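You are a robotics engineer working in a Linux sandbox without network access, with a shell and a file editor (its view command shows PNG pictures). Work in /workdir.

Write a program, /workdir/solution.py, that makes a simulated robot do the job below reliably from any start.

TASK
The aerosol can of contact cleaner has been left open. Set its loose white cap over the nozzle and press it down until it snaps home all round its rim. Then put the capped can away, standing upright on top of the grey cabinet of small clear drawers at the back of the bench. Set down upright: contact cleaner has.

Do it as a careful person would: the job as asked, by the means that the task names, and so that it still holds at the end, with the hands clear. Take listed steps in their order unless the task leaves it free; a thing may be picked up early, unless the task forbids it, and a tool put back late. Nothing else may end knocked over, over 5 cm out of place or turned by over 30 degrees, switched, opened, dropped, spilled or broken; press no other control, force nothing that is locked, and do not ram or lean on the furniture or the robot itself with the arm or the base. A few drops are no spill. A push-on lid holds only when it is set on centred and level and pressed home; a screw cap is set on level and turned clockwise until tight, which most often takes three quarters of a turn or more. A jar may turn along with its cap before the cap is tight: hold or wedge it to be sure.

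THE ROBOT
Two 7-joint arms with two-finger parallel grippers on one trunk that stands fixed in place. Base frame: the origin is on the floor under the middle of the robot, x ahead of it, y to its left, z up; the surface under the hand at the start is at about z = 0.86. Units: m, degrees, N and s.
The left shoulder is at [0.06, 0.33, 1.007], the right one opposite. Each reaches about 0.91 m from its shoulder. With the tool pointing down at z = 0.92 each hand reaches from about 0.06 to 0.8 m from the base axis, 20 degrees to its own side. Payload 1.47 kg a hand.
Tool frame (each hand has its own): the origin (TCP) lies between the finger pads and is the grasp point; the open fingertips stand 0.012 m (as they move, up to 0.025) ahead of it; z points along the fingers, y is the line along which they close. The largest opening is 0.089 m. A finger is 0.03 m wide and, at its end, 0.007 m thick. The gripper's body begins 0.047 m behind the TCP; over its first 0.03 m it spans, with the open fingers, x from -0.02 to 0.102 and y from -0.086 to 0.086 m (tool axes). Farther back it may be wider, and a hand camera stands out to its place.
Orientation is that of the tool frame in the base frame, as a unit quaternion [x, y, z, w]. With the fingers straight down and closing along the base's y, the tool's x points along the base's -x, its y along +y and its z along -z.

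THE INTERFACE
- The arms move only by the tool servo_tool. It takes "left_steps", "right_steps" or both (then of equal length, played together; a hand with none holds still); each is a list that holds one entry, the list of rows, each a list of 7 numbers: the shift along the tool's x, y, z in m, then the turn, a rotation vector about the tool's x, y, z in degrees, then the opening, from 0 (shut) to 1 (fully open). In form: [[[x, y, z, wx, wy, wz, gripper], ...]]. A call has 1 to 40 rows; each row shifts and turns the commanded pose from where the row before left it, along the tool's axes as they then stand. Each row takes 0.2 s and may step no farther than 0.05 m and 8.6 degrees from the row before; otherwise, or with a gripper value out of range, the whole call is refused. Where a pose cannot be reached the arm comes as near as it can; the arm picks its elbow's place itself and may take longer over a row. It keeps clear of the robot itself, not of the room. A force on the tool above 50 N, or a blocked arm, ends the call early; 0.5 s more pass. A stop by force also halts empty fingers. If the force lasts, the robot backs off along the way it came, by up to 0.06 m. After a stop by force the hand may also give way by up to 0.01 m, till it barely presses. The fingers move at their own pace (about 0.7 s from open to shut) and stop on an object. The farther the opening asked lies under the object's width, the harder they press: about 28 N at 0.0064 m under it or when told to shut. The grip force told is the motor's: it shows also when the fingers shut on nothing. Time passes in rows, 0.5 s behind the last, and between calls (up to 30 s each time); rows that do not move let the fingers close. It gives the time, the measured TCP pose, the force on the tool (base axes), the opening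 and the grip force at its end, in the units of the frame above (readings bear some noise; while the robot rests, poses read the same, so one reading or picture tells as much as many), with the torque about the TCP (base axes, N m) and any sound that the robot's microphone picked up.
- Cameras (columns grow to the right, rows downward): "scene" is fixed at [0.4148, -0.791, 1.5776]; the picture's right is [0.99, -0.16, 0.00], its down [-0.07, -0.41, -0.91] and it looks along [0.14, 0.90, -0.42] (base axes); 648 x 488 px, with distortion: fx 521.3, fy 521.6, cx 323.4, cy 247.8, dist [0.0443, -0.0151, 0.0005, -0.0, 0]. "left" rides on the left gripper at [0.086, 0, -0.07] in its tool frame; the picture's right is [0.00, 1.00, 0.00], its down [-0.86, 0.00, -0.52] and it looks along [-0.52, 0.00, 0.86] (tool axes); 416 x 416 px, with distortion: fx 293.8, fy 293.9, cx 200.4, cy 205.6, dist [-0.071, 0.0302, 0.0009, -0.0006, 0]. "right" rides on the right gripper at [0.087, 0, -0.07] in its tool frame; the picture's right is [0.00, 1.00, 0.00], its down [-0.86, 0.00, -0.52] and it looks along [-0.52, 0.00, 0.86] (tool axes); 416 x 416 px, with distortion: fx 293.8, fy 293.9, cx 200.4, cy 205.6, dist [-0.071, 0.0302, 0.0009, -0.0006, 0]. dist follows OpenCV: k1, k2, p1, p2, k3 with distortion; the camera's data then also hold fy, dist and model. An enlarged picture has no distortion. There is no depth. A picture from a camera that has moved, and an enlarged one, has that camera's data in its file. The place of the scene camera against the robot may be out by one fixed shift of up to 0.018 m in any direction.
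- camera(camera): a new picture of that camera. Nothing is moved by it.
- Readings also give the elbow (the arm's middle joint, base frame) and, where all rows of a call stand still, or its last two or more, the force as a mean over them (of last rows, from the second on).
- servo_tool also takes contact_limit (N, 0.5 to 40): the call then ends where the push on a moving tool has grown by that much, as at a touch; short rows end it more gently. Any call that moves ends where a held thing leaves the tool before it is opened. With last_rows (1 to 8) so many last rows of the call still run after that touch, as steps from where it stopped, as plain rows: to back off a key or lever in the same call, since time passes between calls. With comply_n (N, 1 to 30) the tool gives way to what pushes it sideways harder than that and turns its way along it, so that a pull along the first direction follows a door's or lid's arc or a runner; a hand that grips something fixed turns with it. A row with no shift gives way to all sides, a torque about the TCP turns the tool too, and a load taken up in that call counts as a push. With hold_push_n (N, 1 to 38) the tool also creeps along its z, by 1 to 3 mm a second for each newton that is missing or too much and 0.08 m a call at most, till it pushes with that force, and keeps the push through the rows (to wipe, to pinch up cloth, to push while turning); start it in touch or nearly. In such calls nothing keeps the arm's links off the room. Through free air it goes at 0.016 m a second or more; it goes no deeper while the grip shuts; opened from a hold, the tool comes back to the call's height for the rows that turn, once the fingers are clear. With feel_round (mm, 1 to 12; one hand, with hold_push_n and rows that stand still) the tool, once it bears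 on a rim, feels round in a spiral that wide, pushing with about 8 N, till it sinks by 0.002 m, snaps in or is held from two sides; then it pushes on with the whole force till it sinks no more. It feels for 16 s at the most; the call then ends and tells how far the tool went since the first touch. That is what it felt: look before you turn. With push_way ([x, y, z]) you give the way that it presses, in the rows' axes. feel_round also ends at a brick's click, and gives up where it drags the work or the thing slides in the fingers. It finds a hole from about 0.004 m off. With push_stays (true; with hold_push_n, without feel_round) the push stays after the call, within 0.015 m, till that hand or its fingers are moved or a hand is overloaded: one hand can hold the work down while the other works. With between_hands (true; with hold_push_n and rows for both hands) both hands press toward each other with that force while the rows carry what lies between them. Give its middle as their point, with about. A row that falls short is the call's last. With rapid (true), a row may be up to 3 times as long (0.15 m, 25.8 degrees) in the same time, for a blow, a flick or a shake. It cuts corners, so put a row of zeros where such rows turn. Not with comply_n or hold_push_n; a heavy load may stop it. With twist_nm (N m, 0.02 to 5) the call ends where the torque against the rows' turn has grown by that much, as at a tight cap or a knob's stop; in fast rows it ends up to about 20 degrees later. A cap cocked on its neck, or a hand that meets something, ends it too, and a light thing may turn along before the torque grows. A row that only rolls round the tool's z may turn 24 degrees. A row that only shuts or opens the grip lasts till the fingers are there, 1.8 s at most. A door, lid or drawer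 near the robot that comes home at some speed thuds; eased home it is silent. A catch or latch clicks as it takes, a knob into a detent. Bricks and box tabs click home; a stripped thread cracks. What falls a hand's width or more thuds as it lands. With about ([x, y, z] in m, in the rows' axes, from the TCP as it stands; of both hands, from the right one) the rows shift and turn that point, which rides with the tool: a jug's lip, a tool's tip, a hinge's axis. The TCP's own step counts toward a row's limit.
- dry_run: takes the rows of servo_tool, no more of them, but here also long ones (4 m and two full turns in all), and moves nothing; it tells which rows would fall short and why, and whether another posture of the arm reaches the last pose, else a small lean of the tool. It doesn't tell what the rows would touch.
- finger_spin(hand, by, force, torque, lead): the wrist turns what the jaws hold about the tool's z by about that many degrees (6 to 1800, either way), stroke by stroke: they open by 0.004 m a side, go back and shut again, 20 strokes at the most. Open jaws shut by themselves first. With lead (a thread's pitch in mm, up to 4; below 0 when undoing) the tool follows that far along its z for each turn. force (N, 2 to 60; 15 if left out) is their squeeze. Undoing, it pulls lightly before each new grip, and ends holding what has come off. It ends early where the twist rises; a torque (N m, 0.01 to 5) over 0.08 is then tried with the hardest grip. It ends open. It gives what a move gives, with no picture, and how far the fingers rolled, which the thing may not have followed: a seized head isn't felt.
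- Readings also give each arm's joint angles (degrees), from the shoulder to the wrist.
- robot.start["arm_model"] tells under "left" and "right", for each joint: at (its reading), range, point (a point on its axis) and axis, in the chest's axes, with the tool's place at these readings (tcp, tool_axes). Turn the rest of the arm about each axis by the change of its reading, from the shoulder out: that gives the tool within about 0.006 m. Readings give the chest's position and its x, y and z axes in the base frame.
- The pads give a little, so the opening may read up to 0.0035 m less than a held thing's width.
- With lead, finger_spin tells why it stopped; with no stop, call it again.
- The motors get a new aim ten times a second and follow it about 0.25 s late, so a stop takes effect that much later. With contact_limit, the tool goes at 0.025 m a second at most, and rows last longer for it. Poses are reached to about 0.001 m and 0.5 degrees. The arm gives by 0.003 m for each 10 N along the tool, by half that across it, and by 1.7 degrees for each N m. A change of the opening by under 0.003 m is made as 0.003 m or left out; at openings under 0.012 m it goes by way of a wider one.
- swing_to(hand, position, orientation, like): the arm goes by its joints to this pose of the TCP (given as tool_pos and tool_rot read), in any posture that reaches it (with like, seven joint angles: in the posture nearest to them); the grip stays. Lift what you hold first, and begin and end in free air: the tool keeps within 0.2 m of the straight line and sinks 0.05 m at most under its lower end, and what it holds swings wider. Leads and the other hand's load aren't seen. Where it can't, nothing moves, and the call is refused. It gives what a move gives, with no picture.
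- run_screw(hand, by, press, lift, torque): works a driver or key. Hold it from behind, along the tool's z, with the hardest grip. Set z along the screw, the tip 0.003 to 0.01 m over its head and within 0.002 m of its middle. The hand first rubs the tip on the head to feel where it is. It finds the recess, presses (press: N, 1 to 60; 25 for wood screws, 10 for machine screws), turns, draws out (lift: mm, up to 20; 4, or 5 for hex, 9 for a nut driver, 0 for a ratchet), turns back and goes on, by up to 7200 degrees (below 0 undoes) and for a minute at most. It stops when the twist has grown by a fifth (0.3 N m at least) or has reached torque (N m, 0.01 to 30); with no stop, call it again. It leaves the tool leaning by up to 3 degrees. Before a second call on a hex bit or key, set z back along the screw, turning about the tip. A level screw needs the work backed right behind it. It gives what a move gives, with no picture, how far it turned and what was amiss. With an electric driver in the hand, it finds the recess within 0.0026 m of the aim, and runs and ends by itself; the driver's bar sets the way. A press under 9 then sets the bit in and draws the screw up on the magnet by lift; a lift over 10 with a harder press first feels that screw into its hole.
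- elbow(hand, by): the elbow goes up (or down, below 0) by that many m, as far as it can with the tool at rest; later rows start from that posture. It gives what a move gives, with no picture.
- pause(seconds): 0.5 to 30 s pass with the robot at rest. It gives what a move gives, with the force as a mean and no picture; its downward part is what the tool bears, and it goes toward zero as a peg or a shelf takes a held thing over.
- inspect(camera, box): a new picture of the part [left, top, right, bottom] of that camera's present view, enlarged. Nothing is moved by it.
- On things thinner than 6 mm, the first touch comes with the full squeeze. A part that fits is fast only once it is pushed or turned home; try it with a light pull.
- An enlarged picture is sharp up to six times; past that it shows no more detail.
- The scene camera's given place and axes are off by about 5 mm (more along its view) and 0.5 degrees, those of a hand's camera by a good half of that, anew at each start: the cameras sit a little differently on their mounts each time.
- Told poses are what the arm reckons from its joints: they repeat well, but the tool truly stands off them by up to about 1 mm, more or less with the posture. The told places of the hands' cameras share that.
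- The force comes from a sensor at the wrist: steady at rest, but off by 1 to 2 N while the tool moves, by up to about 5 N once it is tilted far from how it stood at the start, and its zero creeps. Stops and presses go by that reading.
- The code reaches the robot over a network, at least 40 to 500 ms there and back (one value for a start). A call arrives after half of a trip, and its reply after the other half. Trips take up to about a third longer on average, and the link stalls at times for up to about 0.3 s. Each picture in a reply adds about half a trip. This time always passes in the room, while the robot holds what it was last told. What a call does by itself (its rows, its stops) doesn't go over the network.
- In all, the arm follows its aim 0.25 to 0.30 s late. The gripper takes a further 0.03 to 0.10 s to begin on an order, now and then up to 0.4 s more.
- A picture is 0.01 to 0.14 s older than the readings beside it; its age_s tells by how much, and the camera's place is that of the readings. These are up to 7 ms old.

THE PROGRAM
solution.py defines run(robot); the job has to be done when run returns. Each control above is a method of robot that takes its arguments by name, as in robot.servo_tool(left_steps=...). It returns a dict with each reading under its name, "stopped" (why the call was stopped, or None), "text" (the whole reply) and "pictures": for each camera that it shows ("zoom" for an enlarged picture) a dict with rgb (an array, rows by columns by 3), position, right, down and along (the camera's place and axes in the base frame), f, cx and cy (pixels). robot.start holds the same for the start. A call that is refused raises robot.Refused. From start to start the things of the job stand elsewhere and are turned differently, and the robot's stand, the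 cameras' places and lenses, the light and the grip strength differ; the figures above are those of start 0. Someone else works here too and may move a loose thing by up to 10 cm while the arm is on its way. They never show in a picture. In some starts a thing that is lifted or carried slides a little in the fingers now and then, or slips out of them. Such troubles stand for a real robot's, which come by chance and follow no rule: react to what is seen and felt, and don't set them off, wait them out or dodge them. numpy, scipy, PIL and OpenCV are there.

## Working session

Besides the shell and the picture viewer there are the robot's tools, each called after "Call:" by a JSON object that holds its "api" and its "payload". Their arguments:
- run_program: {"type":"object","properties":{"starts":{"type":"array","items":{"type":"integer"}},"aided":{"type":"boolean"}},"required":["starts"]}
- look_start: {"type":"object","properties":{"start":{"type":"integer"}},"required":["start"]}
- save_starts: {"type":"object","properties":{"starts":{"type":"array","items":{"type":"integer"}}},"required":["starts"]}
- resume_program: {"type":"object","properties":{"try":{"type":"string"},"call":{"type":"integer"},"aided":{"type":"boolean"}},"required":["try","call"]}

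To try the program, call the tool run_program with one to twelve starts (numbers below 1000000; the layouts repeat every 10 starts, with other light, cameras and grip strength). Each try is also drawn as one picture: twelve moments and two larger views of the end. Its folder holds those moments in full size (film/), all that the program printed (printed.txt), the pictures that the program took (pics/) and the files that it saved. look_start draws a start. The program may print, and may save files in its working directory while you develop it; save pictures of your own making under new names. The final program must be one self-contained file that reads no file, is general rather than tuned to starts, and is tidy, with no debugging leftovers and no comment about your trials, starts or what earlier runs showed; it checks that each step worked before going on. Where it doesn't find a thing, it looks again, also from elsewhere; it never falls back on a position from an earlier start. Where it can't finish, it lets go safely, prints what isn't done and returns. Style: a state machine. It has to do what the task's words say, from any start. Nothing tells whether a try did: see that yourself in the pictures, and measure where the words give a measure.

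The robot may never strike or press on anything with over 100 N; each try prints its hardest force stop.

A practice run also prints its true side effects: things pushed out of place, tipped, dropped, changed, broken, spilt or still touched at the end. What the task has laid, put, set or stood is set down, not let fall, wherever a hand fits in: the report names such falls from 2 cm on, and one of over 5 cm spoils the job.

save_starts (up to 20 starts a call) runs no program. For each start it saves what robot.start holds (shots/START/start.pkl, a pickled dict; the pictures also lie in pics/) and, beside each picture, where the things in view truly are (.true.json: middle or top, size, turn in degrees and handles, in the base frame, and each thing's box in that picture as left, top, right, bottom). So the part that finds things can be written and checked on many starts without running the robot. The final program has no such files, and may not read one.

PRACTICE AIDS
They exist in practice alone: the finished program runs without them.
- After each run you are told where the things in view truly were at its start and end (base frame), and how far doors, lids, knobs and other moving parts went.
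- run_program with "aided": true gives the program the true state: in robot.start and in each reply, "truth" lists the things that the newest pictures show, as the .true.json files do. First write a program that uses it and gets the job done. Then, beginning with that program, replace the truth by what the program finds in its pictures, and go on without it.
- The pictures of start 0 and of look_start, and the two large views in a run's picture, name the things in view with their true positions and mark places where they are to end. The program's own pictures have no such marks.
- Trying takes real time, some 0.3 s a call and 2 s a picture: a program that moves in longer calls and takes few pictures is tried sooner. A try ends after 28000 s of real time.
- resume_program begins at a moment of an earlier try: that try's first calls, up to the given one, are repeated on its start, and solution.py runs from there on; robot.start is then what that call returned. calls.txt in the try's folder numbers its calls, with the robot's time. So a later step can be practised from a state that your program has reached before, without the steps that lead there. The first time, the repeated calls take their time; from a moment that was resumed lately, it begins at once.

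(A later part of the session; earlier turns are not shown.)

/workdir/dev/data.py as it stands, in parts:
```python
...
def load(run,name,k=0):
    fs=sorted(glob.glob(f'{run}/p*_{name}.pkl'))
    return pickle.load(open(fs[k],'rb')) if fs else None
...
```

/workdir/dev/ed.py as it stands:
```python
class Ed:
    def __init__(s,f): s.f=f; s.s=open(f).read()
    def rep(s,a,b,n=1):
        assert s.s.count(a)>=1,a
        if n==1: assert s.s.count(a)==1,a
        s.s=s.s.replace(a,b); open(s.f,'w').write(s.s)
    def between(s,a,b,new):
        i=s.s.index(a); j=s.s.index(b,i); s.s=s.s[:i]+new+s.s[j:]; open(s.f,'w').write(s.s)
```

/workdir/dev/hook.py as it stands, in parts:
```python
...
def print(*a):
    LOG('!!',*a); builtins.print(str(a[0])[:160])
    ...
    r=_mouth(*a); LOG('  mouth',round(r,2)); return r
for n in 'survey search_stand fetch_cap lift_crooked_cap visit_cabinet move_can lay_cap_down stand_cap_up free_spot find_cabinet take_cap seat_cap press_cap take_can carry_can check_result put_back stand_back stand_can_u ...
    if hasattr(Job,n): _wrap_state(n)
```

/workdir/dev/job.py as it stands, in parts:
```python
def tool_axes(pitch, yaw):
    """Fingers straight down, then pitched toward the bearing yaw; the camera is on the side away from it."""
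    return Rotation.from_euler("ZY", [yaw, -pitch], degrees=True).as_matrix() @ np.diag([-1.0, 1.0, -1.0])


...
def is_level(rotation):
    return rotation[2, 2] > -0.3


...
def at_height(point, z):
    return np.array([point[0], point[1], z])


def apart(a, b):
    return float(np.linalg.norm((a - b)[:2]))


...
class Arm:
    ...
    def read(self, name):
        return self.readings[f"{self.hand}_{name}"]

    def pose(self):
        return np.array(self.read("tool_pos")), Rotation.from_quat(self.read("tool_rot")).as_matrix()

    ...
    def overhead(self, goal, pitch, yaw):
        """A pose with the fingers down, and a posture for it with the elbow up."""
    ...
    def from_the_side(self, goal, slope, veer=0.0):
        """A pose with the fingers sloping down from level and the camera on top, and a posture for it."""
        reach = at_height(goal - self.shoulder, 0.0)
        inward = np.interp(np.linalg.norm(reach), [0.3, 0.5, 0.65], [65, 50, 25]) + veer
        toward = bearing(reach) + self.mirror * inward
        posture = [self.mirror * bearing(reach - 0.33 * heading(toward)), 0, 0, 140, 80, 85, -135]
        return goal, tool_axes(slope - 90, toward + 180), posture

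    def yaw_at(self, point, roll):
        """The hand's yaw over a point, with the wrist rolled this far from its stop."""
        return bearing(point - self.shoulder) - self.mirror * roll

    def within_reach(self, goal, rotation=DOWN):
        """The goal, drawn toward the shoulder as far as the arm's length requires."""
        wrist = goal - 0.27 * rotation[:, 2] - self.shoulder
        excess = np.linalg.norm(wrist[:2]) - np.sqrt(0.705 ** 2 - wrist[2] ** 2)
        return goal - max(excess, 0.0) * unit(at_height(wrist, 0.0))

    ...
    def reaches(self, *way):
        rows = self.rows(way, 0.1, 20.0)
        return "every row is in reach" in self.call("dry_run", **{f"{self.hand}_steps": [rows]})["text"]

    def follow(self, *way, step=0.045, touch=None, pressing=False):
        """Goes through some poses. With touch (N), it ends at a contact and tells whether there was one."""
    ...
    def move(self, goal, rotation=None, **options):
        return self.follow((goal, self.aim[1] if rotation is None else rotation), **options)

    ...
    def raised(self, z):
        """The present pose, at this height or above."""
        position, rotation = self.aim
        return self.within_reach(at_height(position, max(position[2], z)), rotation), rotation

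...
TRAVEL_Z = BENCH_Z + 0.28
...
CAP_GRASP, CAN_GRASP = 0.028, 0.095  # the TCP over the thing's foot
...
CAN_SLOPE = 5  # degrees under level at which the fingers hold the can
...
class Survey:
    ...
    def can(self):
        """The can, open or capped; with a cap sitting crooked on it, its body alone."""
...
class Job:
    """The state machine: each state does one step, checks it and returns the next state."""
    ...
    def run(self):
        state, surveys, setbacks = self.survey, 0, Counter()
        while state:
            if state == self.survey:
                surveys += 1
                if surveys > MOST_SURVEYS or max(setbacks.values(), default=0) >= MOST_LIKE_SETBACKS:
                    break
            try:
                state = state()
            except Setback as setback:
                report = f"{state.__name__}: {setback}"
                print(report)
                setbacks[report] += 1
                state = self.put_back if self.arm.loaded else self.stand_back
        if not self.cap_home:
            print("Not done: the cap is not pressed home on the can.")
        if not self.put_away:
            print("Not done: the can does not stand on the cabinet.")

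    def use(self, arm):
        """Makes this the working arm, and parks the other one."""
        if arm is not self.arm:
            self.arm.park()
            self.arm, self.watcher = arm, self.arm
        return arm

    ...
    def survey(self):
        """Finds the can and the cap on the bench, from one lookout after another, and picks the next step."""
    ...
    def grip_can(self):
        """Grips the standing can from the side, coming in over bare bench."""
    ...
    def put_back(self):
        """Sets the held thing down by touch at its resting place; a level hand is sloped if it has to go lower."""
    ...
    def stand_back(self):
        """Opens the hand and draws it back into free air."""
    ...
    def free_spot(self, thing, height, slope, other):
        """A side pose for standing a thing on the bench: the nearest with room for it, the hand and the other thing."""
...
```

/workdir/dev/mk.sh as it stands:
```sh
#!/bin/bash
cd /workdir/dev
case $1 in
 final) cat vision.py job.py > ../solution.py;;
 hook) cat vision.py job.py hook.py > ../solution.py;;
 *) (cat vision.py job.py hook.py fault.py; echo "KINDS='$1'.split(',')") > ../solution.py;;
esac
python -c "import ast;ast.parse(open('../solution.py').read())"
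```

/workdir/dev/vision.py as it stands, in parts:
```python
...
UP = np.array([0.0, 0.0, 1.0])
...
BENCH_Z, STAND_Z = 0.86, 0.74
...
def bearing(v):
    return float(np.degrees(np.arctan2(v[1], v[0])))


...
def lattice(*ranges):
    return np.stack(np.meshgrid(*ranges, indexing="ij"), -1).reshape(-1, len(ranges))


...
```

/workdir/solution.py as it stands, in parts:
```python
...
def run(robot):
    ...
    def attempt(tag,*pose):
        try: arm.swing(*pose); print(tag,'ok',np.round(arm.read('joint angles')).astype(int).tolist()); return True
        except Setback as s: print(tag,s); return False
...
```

```bash
cd /workdir/dev; cat > kin.py <<'E'

def run(robot):
    import random
    rnd=random.Random(2); job=Job(robot)
    for arm in (job.right,job.left):
        job.survey(); job.use(arm); C=Counter(); bad=[]
        home=job.free_spot(job.can,CAN_GRASP,CAN_SLOPE,job.cap)
        job.grip_can(); arm.follow(arm.raised(TRAVEL_Z))
        def swing(tag,*pose):
            try: arm.swing(*pose); return True
            except Setback as s:
                if not arm.loaded: print(tag,s,dict(C),bad); raise
                arm.aim=arm.pose(); return False
        def robust(tag,goal,R,q):
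            if swing(tag,goal,R,q): C[tag+' direct']+=1; return 'd'
            mid=(arm.aim[0]+goal)/2
            r='via1' if not swing(tag,*arm.overhead(mid,0,arm.yaw_at(mid,130))) else 'via2' if not swing(tag,goal,R,q) else 'ok'
            C[tag+' '+r]+=1; return r
        try:
          for i in range(50):
            p=np.array([rnd.uniform(.16,.48),rnd.uniform(-.4,.08) if arm is job.right else rnd.uniform(.08,.4),TRAVEL_Z])
            roll=rnd.choice([rnd.uniform(10,350),rnd.uniform(270,350)])
            spots=[s for s in lattice(np.arange(0.22,0.35,0.03),np.arange(-0.22,0.17,0.03),[BENCH_Z+CAN_GRASP]) if max(apart(s,a.shoulder) for a in(arm,job.right))<.55]
            spot=min(spots,key=lambda s:apart(s,p)) if rnd.random()<.6 else rnd.choice(spots)
            goal,R,q=arm.from_the_side(spot,5); goal=at_height(goal,TRAVEL_Z+.02)
            if robust('to',*arm.overhead(arm.within_reach(p),5,arm.yaw_at(p,roll))) not in('d','ok'): continue
            r=robust('side',goal,R,q)
            if r!='d': bad.append((r,p[:2].round(2).tolist(),int(roll),spot[:2].round(2).tolist()))
        except Setback: return
        print(arm.hand,dict(C),bad)
        home=arm.from_the_side(np.array([.28,.11,BENCH_Z+CAN_GRASP]),5)
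        robust('home',at_height(home[0],TRAVEL_Z+.02),*home[1:]); job.rest=home[:2]; job.put_back(); job.stand_back()
E
cat vision.py job.py kin.py > ../solution.py
```

```text
(no output)
```

Call:
{"api": "run_program", "payload": {"starts": [201], "aided": true}}

```text
start 201: the program ran to its end; ended at 983 s after 356 calls; force stops 0; side effects: none; picture: runs/027_start201/film.png
truly, at the start (base frame, m): contact cleaner can middle [0.249, 0.077, 0.941], turned -129.0 degrees; small parts cabinet top top [0.864, 0.105, 1.16], turned -90.0 degrees
truly, at the end (base frame, m): contact cleaner can middle [0.284, 0.119, 0.941], turned -99.0 degrees; small parts cabinet top top [0.864, 0.105, 1.16], turned -90.0 degrees; stripped tape transport middle [0.465, 0.25, 0.868], turned -87.0 degrees; 3 x 6 mm flange screw middle [0.455, 0.112, 0.862], turned 58.0 degrees; 3.5 x 10 mm tapping screw middle [0.467, 0.121, 0.862], turned 167.0 degrees; 3 x 8 mm tapping screw middle [0.452, 0.095, 0.862], turned -12.0 degrees; catch block middle [0.483, 0.148, 0.864], turned -74.0 degrees; 2.5 x 6 mm flange screw middle [0.472, 0.122, 0.864], turned -89.0 degrees; 2.5 x 6 mm tapping screw middle [0.464, 0.106, 0.862], turned -37.0 degrees; 2 x 4 mm countersunk screw middle [0.469, 0.115, 0.862], turned -180.0 degrees; drive pulley middle [0.45, 0.335, 0.867], turned -90.0 degrees; channel bracket middle [0.509, 0.169, 0.864], turned -81.0 degrees; 5 mm hex nut middle [0.479, 0.093, 0.861], turned -82.0 degrees; 3 x 4 mm tapping screw middle [0.472, 0.079, 0.863], turned -90.0 degrees; 3 x 8 mm tapping screw middle [0.467, 0.066, 0.862], turned 15.0 degrees; 3 x 4 mm tapping screw middle [0.478, 0.079, 0.863], turned -90.0 degrees
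truly, parts that move: joint yoke turns from -40 (shut) to 40 (open) degrees: 2.2 at the start, 2.2 to 2.2 on the way, 2.2 at the end; input selector turns from -55 (shut) to 55 (open) degrees: -55 at the start, -55 to -55 on the way, -55 at the end; volume knob turns from -135 (shut) to 135 (open) degrees: -135 at the start, -135 to -135 on the way, -135 at the end; vice jaw slides from 0 (shut) to 80 (open) mm: 0 at the start, 0 to 0 on the way, 0 at the end; dryer door turns from 0 (shut) to 110 (open) degrees: 0 at the start, 0 to 0 on the way, 0 at the end
right {'to via1': 7, 'to direct': 32, 'side direct': 29, 'to ok': 11, 'side ok': 11, 'side via2': 3} [('ok', [0.26, 0.06], 310, [0.25, 0.05]), ('ok', [0.23, -0.15], 327, [0.31, -0.19]), ('ok', [0.41, 0.06], 332, [0.34, 0.05]), ('ok', [0.21, 0.06], 318, [0.25, -0.13]), ('ok', [0.19, -0.29], 319, [0.22, -0.22]), ('ok', [0.17, -0.25], 287, [0.22, -0.22]), ('ok', [0.2, -0.36], 299, [0.22, -0.13]), ('ok', [0.22, -0.14], 284, [0.22, -0.1]), ('ok', [0.2, -0.26], 323, [0.22, -0.22]), ('ok', [0.33, -0.35], 345, [0.34, -0.22]), ('via2', [0.33, -0.06], 341, [0.28, -0.16]), ('ok', [0.29, 0.08], 276, [0.28, 0.08]), ('via2', [0.31, -0.21], 344, [0.31, -0.22]), ('via2', [0.22, -0.01], 140, [0.22, -0.01])]
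left {'to direct': 32, 'side direct': 29, 'side ok': 18, 'to ok': 16, 'side via2': 1, 'to via1': 2} [('ok', [0.23, 0.39], 270, [0.22, 0.17]), ('ok', [0.32, 0.4], 282, [0.28, 0.17]), ('via2', [0.19, 0.09], 314, [0.22, 0.08]), ('ok', [0.2, 0.3], 277, [0.22, 0.17]), ('ok', [0.18, 0.23], 305, [0.22, 0.17]), ('ok', [0.2, 0.31], 287, [0.22, 0.17]), ('ok', [0.19, 0.16], 324, [0.22, 0.17]), ('ok', [0.2, 0.12], 314, [0.22, 0.11]), ('ok', [0.39, 0.31], 347, [0.34, 0.14]), ('ok', [0.17, 0.19], 343, [0.22, 0.17]), ('ok', [0.26, 0.34], 313, [0.22, 0.08]), ('ok', [0.27, 0.2], 271, [0.28, 0.17]), ('ok', [0.26, 0.34], 278, [0.25, 0.17]), ('ok', [0.17, 0.22], 296, [0.22, 0.17]), ('ok', [0.18, 0.14], 335, [0.34, 0.14]), ('ok', [0.23, 0.1], 300, [0.31, 0.11]), ('ok', [0.26, 0.3], 349, [0.22, -0.04]), ('ok', [0.26, 0.34], 298, [0.25, 0.17]), ('ok', [0.25, 0.37], 296, [0.25, 0.17])]
```

```bash
cd /workdir/dev; python - <<'E'
from ed import Ed
j=Ed('job.py')
j.rep('''        else:
            arm.follow(arm.raised(TRAVEL_Z))
            arm.swing(at_height(goal, TRAVEL_Z + 0.02), rotation, posture)
        self.rest = goal, rotation
        return self.put_back
''','''        else:
            self.bring_high(goal, rotation, posture)
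        self.rest = goal, rotation
        return self.put_back

    def bring_high(self, goal, rotation, posture):
        """The way over the top of things; a hand that points down turns about the vertical before it pitches."""
        arm = self.arm
        over = at_height(goal, TRAVEL_Z + 0.02)
        arm.follow(arm.raised(TRAVEL_Z))
        if not is_level(arm.aim[1]):
            arm.swing(*arm.overhead(over, 0, bearing(rotation[:, 1]) - 90))
            self.rest = at_height(goal, self.rest[0][2]), arm.aim[1]
        if arm.reaches((over, rotation), (goal, rotation)):
            arm.move(over, rotation)
        else:
            arm.swing(over, rotation, posture)
''')
E
cat > kin.py <<'E'

def run(robot):
    import random
    rnd=random.Random(2); job=Job(robot)
    for arm in (job.right,job.left):
        job.survey(); job.use(arm); C=Counter(); bad=[]; E=[]
        job.grip_can(); arm.follow(arm.raised(TRAVEL_Z))
        oldswing=arm.swing; n=[0]
        def counting(*a): n[0]+=1; oldswing(*a)
        arm.swing=counting
        for i in range(60):
            p=np.array([rnd.uniform(.16,.48),rnd.uniform(-.4,.08) if arm is job.right else rnd.uniform(.08,.4),TRAVEL_Z])
            roll=rnd.uniform(10,350); slope=rnd.choice([5,5,28])
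            spots=[s for s in lattice(np.arange(0.22,0.35,0.03),np.arange(-0.22,0.17,0.03),[BENCH_Z+(CAN_GRASP if slope==5 else .034)]) if max(apart(s,a.shoulder) for a in(arm,job.right))<.55]
            spot=min(spots,key=lambda s:apart(s,p)) if rnd.random()<.6 else rnd.choice(spots)
            try:
                if arm.aim[1][2,2]>-.9: arm.move(arm.aim[0],tool_axes(0,bearing(arm.aim[1][:,1])-90))
                arm.swing(*arm.overhead(arm.within_reach(p),5,arm.yaw_at(p,roll)))
            except Setback as s:
                C['setup '+str(s)[-20:]]+=1; arm.aim=arm.pose()
                if not arm.loaded: print(C); return
                continue
            job.rest=arm.aim; n[0]=0
            try:
                pose=arm.from_the_side(spot,slope); job.bring_high(*pose); C[f'swings {n[0]}']+=1
                if not arm.reaches((pose[0]-.015*UP,pose[1])): C['no way down']+=1
                E.append([*arm.read('joint angles'),100*arm.read('elbow')[2]])
            except Setback as s:
                C[f'failed {n[0]}']+=1; arm.aim=arm.pose(); bad.append((str(s)[-20:],p[:2].round(2).tolist(),int(roll),spot[:2].round(2).tolist(),slope))
        print(arm.hand,dict(C),bad,np.min(E,0).astype(int),np.max(E,0).astype(int))
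        home=arm.from_the_side(np.array([.28,.11,BENCH_Z+CAN_GRASP]),5)
        job.bring_high(*home); job.rest=home[:2]; job.put_back(); job.stand_back()
E
cat vision.py job.py kin.py > ../solution.py
```

```text
(no output)
```

Call:
{"api": "run_program", "payload": {"starts": [201], "aided": true}}

```text
start 201: the program ran to its end; ended at 1523 s after 881 calls; force stops 0; side effects: none; picture: runs/028_start201/film.png
truly, at the start (base frame, m): contact cleaner can middle [0.249, 0.077, 0.941], turned -129.0 degrees; small parts cabinet top top [0.864, 0.105, 1.16], turned -90.0 degrees
truly, at the end (base frame, m): contact cleaner can middle [0.281, 0.11, 0.941], turned -98.0 degrees; small parts cabinet top top [0.864, 0.105, 1.16], turned -90.0 degrees; stripped tape transport middle [0.465, 0.25, 0.868], turned -87.0 degrees; 3 x 8 mm tapping screw middle [0.456, 0.125, 0.862], turned -160.0 degrees; 3 x 6 mm flange screw middle [0.455, 0.112, 0.862], turned 58.0 degrees; 3 x 8 mm tapping screw middle [0.467, 0.129, 0.862], turned 120.0 degrees; 3.5 x 10 mm tapping screw middle [0.467, 0.121, 0.862], turned 167.0 degrees; 3 x 8 mm tapping screw middle [0.452, 0.095, 0.862], turned -12.0 degrees; catch block middle [0.483, 0.148, 0.864], turned -74.0 degrees; 2.5 x 6 mm flange screw middle [0.472, 0.122, 0.864], turned -89.0 degrees; 2.5 x 6 mm tapping screw middle [0.464, 0.106, 0.862], turned -37.0 degrees; 2 x 4 mm countersunk screw middle [0.469, 0.115, 0.862], turned -180.0 degrees; drive pulley middle [0.45, 0.335, 0.867], turned -90.0 degrees; channel bracket middle [0.509, 0.169, 0.864], turned -81.0 degrees; 5 mm hex nut middle [0.479, 0.093, 0.861], turned -82.0 degrees; 3 x 4 mm tapping screw middle [0.472,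 0.079, 0.863], turned -90.0 degrees
truly, parts that move: joint yoke turns from -40 (shut) to 40 (open) degrees: 2.2 at the start, 2.2 to 2.2 on the way, 2.2 at the end; input selector turns from -55 (shut) to 55 (open) degrees: -55 at the start, -55 to -55 on the way, -55 at the end; volume knob turns from -135 (shut) to 135 (open) degrees: -135 at the start, -135 to -135 on the way, -135 at the end; vice jaw slides from 0 (shut) to 80 (open) mm: 0 at the start, 0 to 0 on the way, 0 at the end; dryer door turns from 0 (shut) to 110 (open) degrees: 0 at the start, 0 to 0 on the way, 0 at the end
right {'swings 1': 60} [] [  28  -82  -49  119   25   57 -118  108] [ 72 -10  -6 158  98  87 -74 130]
left {'swings 1': 60} [] [  39  -72  -47  118   31   54 -118  113] [ 73 -11  -6 156  94  85 -81 130]
```

```bash
cd /workdir/dev; python - <<'E'
from ed import Ed
j=Ed('job.py')
j.rep('"Not done: the cap is not pressed home on the can."','"Not done: the cap is not known to be home on the can."')
j.rep('"Not done: the can does not stand on the cabinet."','"Not done: the can is not seen standing on the cabinet."')
E
sed -i "s/for n in 'survey search_stand/for n in 'bring_high survey search_stand/" hook.py; ./mk.sh movecap,canlow,can,capside,canlow,can,canlow,movecap,cap,canlow
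```

```text
(no output)
```

Call:
{"api": "run_program", "payload": {"starts": [50,57,61,62,63,64,66,69], "aided": true}}

```text
start 50: the program ran to its end; ended at 369 s after 174 calls; force stops 0; side effects: lubricant can tipped; lubricant can is still touched; lubricant can/cap is still touched; picture: runs/029_start50/film.png
truly, at the start (base frame, m): contact cleaner can middle [0.374, 0.024, 0.941], turned 51.0 degrees; small parts cabinet top top [0.864, 0.055, 1.16], turned -90.0 degrees
truly, at the end (base frame, m): contact cleaner can middle [-0.043, -0.062, 0.773], turned 176.0 degrees; small parts cabinet top top [0.864, 0.055, 1.16], turned -90.0 degrees; tape measure middle [0.879, -0.37, 1.301], turned -90.0 degrees; top right small parts cabinet drawer middle [0.859, -0.09, 1.108], slid to 0.0 (shut 0.0, open 0.125); sponge middle [0.46, 0.48, 0.876]
truly, parts that move: joint yoke turns from -40 (shut) to 40 (open) degrees: 2.2 at the start, 2.2 to 2.2 on the way, 2.2 at the end; input selector turns from -55 (shut) to 55 (open) degrees: -55 at the start, -55 to -55 on the way, -55 at the end; volume knob turns from -135 (shut) to 135 (open) degrees: -135 at the start, -135 to -135 on the way, -135 at the end; top right small parts cabinet drawer slides from 0 (shut) to 125 (open) mm: 0 at the start, 0 to 0 on the way, 0 at the end; test key slides from 0 (shut) to 2 (open) mm: -0 at the start, -0 to -0 on the way, -0 at the end; second right small parts cabinet drawer slides from 0 (shut) to 125 (open) mm: 0 at the start, 0 to 0 on the way, 0 at the end; top third small parts cabinet drawer slides from 0 (shut) to 125 (open) mm: 0 at the start, 0 to 0 on the way, 0 at the end; second third small parts cabinet drawer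 slides from 0 (shut) to 125 (open) mm: 0 at the start, 0 to 0 on the way, 0 at the end
FAULT movecap /029_start50
carry_can: the held thing slipped out of the fingers
visit_cabinet check_result: the can is not seen standing on the cabinet
visit_cabinet check_result: the can is not seen standing on the cabinet
visit_cabinet check_result: the can is not seen standing on the cabinet
visit_cabinet check_result: the can is not seen standing on the cabinet
visit_cabinet check_result: the can is not seen standing on the cabinet
Not done: the can is not seen standing on the cabinet.

start 57: the program ran to its end; ended at 203 s after 117 calls; force stops 0; side effects: none; picture: runs/029_start57/film.png
truly, at the start (base frame, m): contact cleaner can middle [0.257, 0.133, 0.941], turned 84.0 degrees; small parts cabinet top top [0.864, 0.105, 1.16], turned -90.0 degrees
truly, at the end (base frame, m): contact cleaner can middle [0.838, -0.016, 1.241], turned 10.0 degrees; small parts cabinet top top [0.864, 0.105, 1.16], turned -90.0 degrees; tape measure middle [0.879, -0.32, 1.301], turned -90.0 degrees; lid middle [0.838, -0.016, 1.313], turned -164.0 degrees; adjustable spanner middle [0.914, -0.133, 1.567], turned -175.0 degrees; top right small parts cabinet drawer middle [0.859, -0.04, 1.108], slid to 0.0 (shut 0.0, open 0.125); drive pulley middle [0.45, 0.335, 0.867], turned -90.0 degrees
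truly, parts that move: joint yoke turns from -40 (shut) to 40 (open) degrees: 2.2 at the start, 2.2 to 2.2 on the way, 2.2 at the end; input selector turns from -55 (shut) to 55 (open) degrees: -55 at the start, -55 to -55 on the way, -55 at the end; top right small parts cabinet drawer slides from 0 (shut) to 125 (open) mm: 0 at the start, 0 to 0 on the way, 0 at the end; top third small parts cabinet drawer slides from 0 (shut) to 125 (open) mm: 0 at the start, 0 to 0 on the way, 0 at the end; second right small parts cabinet drawer slides from 0 (shut) to 125 (open) mm: 0 at the start, 0 to 0 on the way, 0 at the end; second third small parts cabinet drawer slides from 0 (shut) to 125 (open) mm: 0 at the start, 0 to 0 on the way, 0 at the end; top second small parts cabinet drawer slides from 0 (shut) to 125 (open) mm: 0 at the start, 0 to 0 on the way, 0 at the end; third right small parts cabinet drawer slides from 0 (shut) to 125 (open) mm: 0 at the start, 0 to 0 on the way, 0 at the end
FAULT movecap /029_start57
check_result: the can is not seen standing on the cabinet
visit_cabinet check_result: the can is not seen standing on the cabinet
visit_cabinet

start 61: the program ran to its end; ended at 259 s after 147 calls; force stops 0; side effects: none; picture: runs/029_start61/film.png
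truly, at the start (base frame, m): contact cleaner can middle [0.249, 0.077, 0.941], turned -129.0 degrees; small parts cabinet top top [0.864, 0.105, 1.16], turned -90.0 degrees; input valve middle [0.535, -0.38, 0.954], turned -90.0 degrees; driver valve middle [0.535, -0.435, 0.96], turned -90.0 degrees; output valve middle [0.535, -0.49, 0.969], turned -90.0 degrees; input selector middle [0.475, -0.37, 0.891], turned to -55.0 degrees (shut -55.0, open 55.0); volume knob middle [0.475, -0.435, 0.891], turned to -135.0 degrees (shut -135.0, open 135.0); flat screwdriver middle [0.425, -0.48, 0.875], turned -87.0 degrees; felt oil applicator middle [0.23, -0.51, 0.886], turned -90.0 degrees; screw dish middle [0.485, -0.17, 0.881], turned -90.0 degrees; tin of oiled felt middle [0.33, -0.555, 0.866], turned -90.0 degrees; lid middle [0.29, -0.07, 0.883], turned -90.0 degrees; valve amplifier middle [0.579, -0.48, 0.924], turned -90.0 degrees; red terminal thumb nut middle [0.52, -0.605, 0.935], turned -90.0 degrees; dummy load middle [0.542, -0.59, 0.928], turned -90.0 degrees
truly, at the end (base frame, m): contact cleaner can middle [0.848, -0.018, 1.241], turned -111.0 degrees; small parts cabinet top top [0.864, 0.105, 1.16], turned -90.0 degrees; lid middle [0.848, -0.018, 1.313], turned -73.0 degrees; tape measure middle [0.879, -0.32, 1.301], turned -90.0 degrees; top right small parts cabinet drawer middle [0.859, -0.04, 1.108], slid to 0.0 (shut 0.0, open 0.125); adjustable spanner middle [0.914, -0.133, 1.567], turned -175.0 degrees; stubby screwdriver middle [0.879, -0.48, 1.284], turned -90.0 degrees; top third small parts cabinet drawer middle [0.859, 0.057, 1.108], slid to 0.0 (shut 0.0, open 0.125); second right small parts cabinet drawer middle [0.859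, -0.04, 1.035], slid to 0.0 (shut 0.0, open 0.125); second third small parts cabinet drawer middle [0.859, 0.057, 1.035], slid to 0.0 (shut 0.0, open 0.125); insulating tape middle [0.836, 0.216, 1.329], turned -71.0 degrees; third right small parts cabinet drawer middle [0.859, -0.04, 0.962], slid to 0.0 (shut 0.0, open 0.125); top second small parts cabinet drawer middle [0.859, 0.154, 1.108], slid to 0.0 (shut 0.0, open 0.125); drive pulley middle [0.45, 0.335, 0.867], turned -90.0 degrees; input valve middle [0.535, -0.38, 0.954], turned -90.0 degrees
truly, parts that move: input selector turns from -55 (shut) to 55 (open) degrees: -55 at the start, -55 to -55 on the way, -55 at the end; volume knob turns from -135 (shut) to 135 (open) degrees: -135 at the start, -135 to -135 on the way, -135 at the end; joint yoke turns from -40 (shut) to 40 (open) degrees: 2.2 at the start, 2.2 to 2.2 on the way, 2.2 at the end; top right small parts cabinet drawer slides from 0 (shut) to 125 (open) mm: 0 at the start, 0 to 0 on the way, 0 at the end; top third small parts cabinet drawer slides from 0 (shut) to 125 (open) mm: 0 at the start, 0 to 0 on the way, 0 at the end; second right small parts cabinet drawer slides from 0 (shut) to 125 (open) mm: 0 at the start, 0 to 0 on the way, 0 at the end; second third small parts cabinet drawer slides from 0 (shut) to 125 (open) mm: 0 at the start, 0 to 0 on the way, 0 at the end; top second small parts cabinet drawer slides from 0 (shut) to 125 (open) mm: 0 at the start, 0 to 0 on the way, 0 at the end
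FAULT canlow /029_start61
carry_can: the can has slid too far in the fingers
carry_can: the held thing slipped out of the fingers
stand_can_up bears True

start 62: the program ran to its end; ended at 242 s after 137 calls; force stops 0; side effects: roller plate was pushed out of place; picture: runs/029_start62/film.png
truly, at the start (base frame, m): contact cleaner can middle [0.218, 0.051, 0.941], turned -70.0 degrees; small parts cabinet top top [0.864, 0.055, 1.16], turned -90.0 degrees; drive pulley middle [0.45, 0.285, 0.867], turned -90.0 degrees; brass gear middle [0.48, 0.34, 0.866], turned -90.0 degrees; sponge middle [0.46, 0.48, 0.876]; nylon pinion middle [0.51, 0.275, 0.866], turned -90.0 degrees; stripped tape transport middle [0.465, 0.2, 0.868], turned -87.0 degrees
truly, at the end (base frame, m): contact cleaner can middle [0.846, -0.067, 1.241], turned 105.0 degrees; small parts cabinet top top [0.864, 0.055, 1.16], turned -90.0 degrees; lid middle [0.846, -0.067, 1.313], turned 88.0 degrees; tape measure middle [0.879, -0.37, 1.301], turned -90.0 degrees; top right small parts cabinet drawer middle [0.859, -0.091, 1.108], slid to 0.0 (shut 0.0, open 0.125); top third small parts cabinet drawer middle [0.859, 0.006, 1.108], slid to 0.0 (shut 0.0, open 0.125); second right small parts cabinet drawer middle [0.859, -0.091, 1.035], slid to 0.0 (shut 0.0, open 0.125); second third small parts cabinet drawer middle [0.859, 0.006, 1.035], slid to 0.0 (shut 0.0, open 0.125); insulating tape middle [0.836, 0.166, 1.329], turned -71.0 degrees; third right small parts cabinet drawer middle [0.859, -0.091, 0.962], slid to 0.0 (shut 0.0, open 0.125); top second small parts cabinet drawer middle [0.859, 0.103, 1.108], slid to 0.0 (shut 0.0, open 0.125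); sponge middle [0.46, 0.48, 0.876]; input valve middle [0.535, -0.43, 0.954], turned -90.0 degrees
truly, parts that move: joint yoke turns from -40 (shut) to 40 (open) degrees: 2.2 at the start, 2.2 to 9.3 on the way, 9.3 at the end; input selector turns from -55 (shut) to 55 (open) degrees: -55 at the start, -55 to -55 on the way, -55 at the end; top right small parts cabinet drawer slides from 0 (shut) to 125 (open) mm: 0 at the start, 0 to 0 on the way, 0 at the end; top third small parts cabinet drawer slides from 0 (shut) to 125 (open) mm: 0 at the start, 0 to 0 on the way, 0 at the end; second right small parts cabinet drawer slides from 0 (shut) to 125 (open) mm: 0 at the start, 0 to 0 on the way, 0 at the end; second third small parts cabinet drawer slides from 0 (shut) to 125 (open) mm: 0 at the start, 0 to 0 on the way, 0 at the end; top second small parts cabinet drawer slides from 0 (shut) to 125 (open) mm: 0 at the start, 0 to 0 on the way, 0 at the end; third right small parts cabinet drawer slides from 0 (shut) to 125 (open) mm: 0 at the start, 0 to 0 on the way, 0 at the end
FAULT can /029_start62
carry_can: the held thing slipped out of the fingers
stand_can_up bears True
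carry_can: the can has slid too far in the fingers

start 63: the program ran to its end; ended at 199 s after 114 calls; force stops 0; side effects: none; picture: runs/029_start63/film.png
truly, at the start (base frame, m): contact cleaner can middle [0.394, 0.059, 0.941], turned -10.0 degrees; small parts cabinet top top [0.864, 0.055, 1.16], turned -90.0 degrees; drive pulley middle [0.45, 0.285, 0.867], turned -90.0 degrees; brass gear middle [0.48, 0.34, 0.866], turned -90.0 degrees; sponge middle [0.46, 0.48, 0.876]; nylon pinion middle [0.51, 0.275, 0.866], turned -90.0 degrees; stripped tape transport middle [0.465, 0.2, 0.868], turned -87.0 degrees
truly, at the end (base frame, m): contact cleaner can middle [0.394, 0.059, 0.941], turned -10.0 degrees; small parts cabinet top top [0.864, 0.055, 1.16], turned -90.0 degrees; lid middle [0.383, -0.284, 0.883], turned -71.0 degrees; input valve middle [0.535, -0.43, 0.954], turned -90.0 degrees; screw dish middle [0.484, -0.219, 0.881], turned -88.0 degrees; input selector middle [0.475, -0.42, 0.891], turned to -55.0 degrees (shut -55.0, open 55.0); driver valve middle [0.535, -0.485, 0.96], turned -90.0 degrees; volume knob middle [0.475, -0.485, 0.891], turned to -135.0 degrees (shut -135.0, open 135.0); test key middle [0.622, -0.278, 0.901], slid to -0.0 (shut 0.0, open 0.002); output valve middle [0.535, -0.54, 0.969], turned -90.0 degrees; fuse tester middle [0.62, -0.25, 0.883], turned -90.0 degrees; flat screwdriver middle [0.425, -0.53, 0.875], turned -87.0 degrees; glass fuse middle [0.59, -0.15, 0.863], turned -70.0 degrees; glass fuse middle [0.625, -0.165, 0.863], turned -20.0 degrees; valve amplifier middle [0.579, -0.53, 0.924], turned -90.0 degrees; felt oil applicator middle [0.23, -0.56, 0.886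], turned -90.0 degrees
truly, parts that move: joint yoke turns from -40 (shut) to 40 (open) degrees: 2.2 at the start, 2.2 to 2.2 on the way, 2.2 at the end; input selector turns from -55 (shut) to 55 (open) degrees: -55 at the start, -55 to -55 on the way, -55 at the end; volume knob turns from -135 (shut) to 135 (open) degrees: -135 at the start, -135 to -135 on the way, -135 at the end; test key slides from 0 (shut) to 2 (open) mm: -0 at the start, -0 to -0 on the way, -0 at the end
FAULT capside /029_start63
seat_cap: the held thing slipped out of the fingers
take_cap: the fingers met something on the way down to the cap
take_cap: the fingers met something on the way down to the cap
take_cap: the fingers met something on the way down to the cap
take_cap: the fingers met something on the way down to the cap
take_cap: the fingers met something on the way down to the cap
Not done: the cap is not known to be home on the can.
Not done: the can is not seen standing on the cabinet.

start 64: the program ran to its end; ended at 355 s after 174 calls; force stops 0; side effects: lubricant can tipped; lubricant can is still touched; lubricant can was dropped, not set down; picture: runs/029_start64/film.png
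truly, at the start (base frame, m): contact cleaner can middle [0.192, -0.016, 0.941], turned 11.0 degrees; small parts cabinet top top [0.864, 0.005, 1.16], turned -90.0 degrees; sponge middle [0.46, 0.43, 0.876]; drive pulley middle [0.45, 0.235, 0.867], turned -90.0 degrees; brass gear middle [0.48, 0.29, 0.866], turned -90.0 degrees; nylon pinion middle [0.51, 0.225, 0.866], turned -90.0 degrees; stripped tape transport middle [0.465, 0.15, 0.868], turned -87.0 degrees; bath lid middle [0.518, 0.66, 0.992], turned to -0.0 degrees (shut 0.0, open 100.0)
truly, at the end (base frame, m): contact cleaner can middle [0.094, 0.033, 0.772], turned 23.0 degrees; small parts cabinet top top [0.864, 0.005, 1.16], turned -90.0 degrees; tape measure middle [0.879, -0.42, 1.301], turned -90.0 degrees; spanner middle [0.91, -0.485, 1.379], turned 168.0 degrees; adjustable spanner middle [0.914, -0.233, 1.567], turned -175.0 degrees; spanner middle [0.909, -0.409, 1.582], turned 168.0 degrees; top right small parts cabinet drawer middle [0.859, -0.141, 1.108], slid to 0.0 (shut 0.0, open 0.125); stubby screwdriver middle [0.879, -0.58, 1.284], turned -90.0 degrees; new M5 x 21 screw middle [0.816, -0.157, 1.022], turned 103.0 degrees; sponge middle [0.46, 0.43, 0.876]; input valve middle [0.535, -0.48, 0.954], turned -90.0 degrees; new M5 x 21 screw middle [0.814, -0.125, 1.022], turned -136.0 degrees
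truly, parts that move: bath lid turns from 0 (shut) to 100 (open) degrees: -0 at the start, -0 to -0 on the way, -0 at the end; joint yoke turns from -40 (shut) to 40 (open) degrees: 2.2 at the start, 2.2 to 2.2 on the way, 2.2 at the end; input selector turns from -55 (shut) to 55 (open) degrees: -55 at the start, -55 to -55 on the way, -55 at the end; test key slides from 0 (shut) to 2 (open) mm: -0 at the start, -0 to -0 on the way, -0 at the end; top right small parts cabinet drawer slides from 0 (shut) to 125 (open) mm: 0 at the start, 0 to 0 on the way, 0 at the end; top third small parts cabinet drawer slides from 0 (shut) to 125 (open) mm: 0 at the start, 0 to 0 on the way, 0 at the end; second right small parts cabinet drawer slides from 0 (shut) to 125 (open) mm: 0 at the start, 0 to 0 on the way, 0 at the end; second third small parts cabinet drawer slides from 0 (shut) to 125 (open) mm: 0 at the start, 0 to 0 on the way, 0 at the end
FAULT canlow /029_start64
carry_can: the held thing slipped out of the fingers
visit_cabinet check_result: the can is not seen standing on the cabinet
visit_cabinet check_result: the can is not seen standing on the cabinet
visit_cabinet check_result: the can is not seen standing on the cabinet
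visit_cabinet check_result: the can is not seen standing on the cabinet
visit_cabinet check_result: the can is not seen standing on the cabinet
Not done: the can is not seen standing on the cabinet.

start 66: the program ran to its end; ended at 422 s after 188 calls; force stops 0; side effects: lubricant can tipped; lubricant can is still touched; lubricant can/cap is still touched; picture: runs/029_start66/film.png
truly, at the start (base frame, m): contact cleaner can middle [0.238, -0.008, 0.941], turned 32.0 degrees; small parts cabinet top top [0.864, 0.005, 1.16], turned -90.0 degrees; sponge middle [0.46, 0.43, 0.876]; drive pulley middle [0.45, 0.235, 0.867], turned -90.0 degrees; brass gear middle [0.48, 0.29, 0.866], turned -90.0 degrees; nylon pinion middle [0.51, 0.225, 0.866], turned -90.0 degrees; stripped tape transport middle [0.465, 0.15, 0.868], turned -87.0 degrees; bath lid middle [0.518, 0.66, 0.992], turned to -0.0 degrees (shut 0.0, open 100.0)
truly, at the end (base frame, m): contact cleaner can middle [0.02, -0.033, 0.773], turned -1.0 degrees; small parts cabinet top top [0.864, 0.005, 1.16], turned -90.0 degrees; tape measure middle [0.879, -0.42, 1.301], turned -90.0 degrees; adjustable spanner middle [0.914, -0.233, 1.567], turned -175.0 degrees; top right small parts cabinet drawer middle [0.859, -0.141, 1.108], slid to 0.0 (shut 0.0, open 0.125); new M5 x 21 screw middle [0.816, -0.157, 1.022], turned 103.0 degrees; sponge middle [0.46, 0.43, 0.876]; new M5 x 21 screw middle [0.814, -0.125, 1.022], turned -136.0 degrees
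truly, parts that move: bath lid turns from 0 (shut) to 100 (open) degrees: -0 at the start, -0 to -0 on the way, -0 at the end; joint yoke turns from -40 (shut) to 40 (open) degrees: 2.2 at the start, 2.2 to 2.2 on the way, 2.2 at the end; input selector turns from -55 (shut) to 55 (open) degrees: -55 at the start, -55 to -55 on the way, -55 at the end; test key slides from 0 (shut) to 2 (open) mm: -0 at the start, -0 to -0 on the way, -0 at the end; top right small parts cabinet drawer slides from 0 (shut) to 125 (open) mm: 0 at the start, 0 to 0 on the way, 0 at the end; top third small parts cabinet drawer slides from 0 (shut) to 125 (open) mm: 0 at the start, 0 to 0 on the way, 0 at the end; dryer start key slides from 0 (shut) to 2 (open) mm: -0 at the start, -0 to -0 on the way, -0 at the end; dryer door turns from 0 (shut) to 110 (open) degrees: 0 at the start, 0 to 0 on the way, 0 at the end
FAULT canlow /029_start66
carry_can: the held thing slipped out of the fingers
carry_can: the held thing slipped out of the fingers
visit_cabinet check_result: the can is not seen standing on the cabinet
visit_cabinet check_result: the can is not seen standing on the cabinet
visit_cabinet check_result: the can is not seen standing on the cabinet
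visit_cabinet check_result: the can is not seen standing on the cabinet
visit_cabinet check_result: the can is not seen standing on the cabinet
Not done: the can is not seen standing on the cabinet.

start 69: the program ran to its end; ended at 289 s after 189 calls; force stops 0; side effects: none; picture: runs/029_start69/film.png
truly, at the start (base frame, m): contact cleaner can middle [0.353, 0.06, 0.941], turned 89.0 degrees; small parts cabinet top top [0.864, 0.055, 1.16], turned -90.0 degrees; drive pulley middle [0.45, 0.285, 0.867], turned -90.0 degrees; brass gear middle [0.48, 0.34, 0.866], turned -90.0 degrees; sponge middle [0.46, 0.48, 0.876]; nylon pinion middle [0.51, 0.275, 0.866], turned -90.0 degrees; stripped tape transport middle [0.465, 0.2, 0.868], turned -87.0 degrees
truly, at the end (base frame, m): contact cleaner can middle [0.841, -0.061, 1.241], turned -21.0 degrees; small parts cabinet top top [0.864, 0.055, 1.16], turned -90.0 degrees; lid middle [0.841, -0.061, 1.313], turned -158.0 degrees; tape measure middle [0.879, -0.37, 1.301], turned -90.0 degrees; top right small parts cabinet drawer middle [0.859, -0.09, 1.108], slid to 0.0 (shut 0.0, open 0.125); adjustable spanner middle [0.914, -0.183, 1.567], turned -175.0 degrees; top third small parts cabinet drawer middle [0.859, 0.007, 1.108], slid to 0.0 (shut 0.0, open 0.125); second right small parts cabinet drawer middle [0.859, -0.09, 1.035], slid to 0.0 (shut 0.0, open 0.125); insulating tape middle [0.836, 0.166, 1.329], turned -71.0 degrees; second third small parts cabinet drawer middle [0.859, 0.007, 1.035], slid to 0.0 (shut 0.0, open 0.125); top second small parts cabinet drawer middle [0.859, 0.104, 1.108], slid to 0.0 (shut 0.0, open 0.125); test key middle [0.622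, -0.278, 0.901], slid to -0.0 (shut 0.0, open 0.002); third right small parts cabinet drawer middle [0.859, -0.09, 0.962], slid to 0.0 (shut 0.0, open 0.125); sponge middle [0.46, 0.48, 0.876]
truly, parts that move: joint yoke turns from -40 (shut) to 40 (open) degrees: 2.2 at the start, 2.2 to 2.2 on the way, 2.2 at the end; input selector turns from -55 (shut) to 55 (open) degrees: -55 at the start, -55 to -55 on the way, -55 at the end; test key slides from 0 (shut) to 2 (open) mm: -0 at the start, -0 to -0 on the way, -0 at the end; volume knob turns from -135 (shut) to 135 (open) degrees: -135 at the start, -135 to -135 on the way, -135 at the end; top right small parts cabinet drawer slides from 0 (shut) to 125 (open) mm: 0 at the start, 0 to 0 on the way, 0 at the end; top third small parts cabinet drawer slides from 0 (shut) to 125 (open) mm: 0 at the start, 0 to 0 on the way, 0 at the end; second right small parts cabinet drawer slides from 0 (shut) to 125 (open) mm: 0 at the start, 0 to 0 on the way, 0 at the end; second third small parts cabinet drawer slides from 0 (shut) to 125 (open) mm: 0 at the start, 0 to 0 on the way, 0 at the end
FAULT canlow /029_start69
seat_cap: the held thing slipped out of the fingers
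move_can move_can: the held thing slipped out of the fingers
move_can carry_can: the held thing slipped out of the fingers
carry_can: the held thing slipped out of the fingers
carry_can: the can has slid too far in the fingers
```

```bash
cd /workdir/runs; for r in 029_start57 029_start50 029_start64 029_start66; do echo $r $(awk '/== check_result/{p=1} /== (survey|stand_back)/{p=0} p&&/see capped/' $r/log.txt | sed -E 's/.*\] \[([0-9.]+),.*/\1/' | tr '\n' ' '); done; grep -A3 "thud" 029_start50/log.txt 029_start66/log.txt | grep -E "thud" | sed -E 's/ F=\[[^]]*\]//; s/ q=\[[^]]*\]//' | cut -c1-130; ls 018_start30/*search-stand*; python - <<'E'
import cv2,glob,pickle,numpy as np
ims=[cv2.resize(cv2.imread(sorted(glob.glob(f'/workdir/runs/{r}/film/*.png'))[-1]),(552,416)) for r in('029_start50','029_start66')]
P=[pickle.load(open(f,'rb'))['pic']['rgb'][:,:,::-1] for f in sorted(glob.glob('/workdir/runs/018_start30/*search-stand*'))[:2]]
row=np.hstack(P+[np.zeros((416,1104-416*len(P),3),np.uint8)])
cv2.imwrite('/workdir/view/a.png',np.vstack([np.hstack(ims),row]))
E
```

```text
029_start57 0.42 0.44 0.41 0.43 0.43 0.48
029_start50 0.22 0.22 0.21 0.21 0.21 0.21 0.21 0.21 0.22 0.21
029_start64 0.23 0.21 0.23 0.22 0.24 0.22 0.24 0.22 0.24 0.22
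029_start66 0.24 0.24 0.25 0.24 0.25 0.23 0.25 0.24 0.25 0.23
029_start50/log.txt: 97s servo r [ 0.4521 -0.0211  1.1313] w=0.0 g=22.2 STOP heard: thud
029_start50/log.txt: 99s servo r [ 0.4523 -0.0211  1.1316] w=0.0888 g=0.0  heard: thud, thud
029_start66/log.txt: 127s servo r [ 0.4899 -0.1187  1.2062] w=0.0 g=22.2 STOP heard: thud
029_start66/log.txt: 129s servo r [ 0.4899 -0.1191  1.2064] w=0.0888 g=0.1  heard: thud
018_start30/p18_search-stand.pkl
018_start30/p19_search-stand.pkl
```

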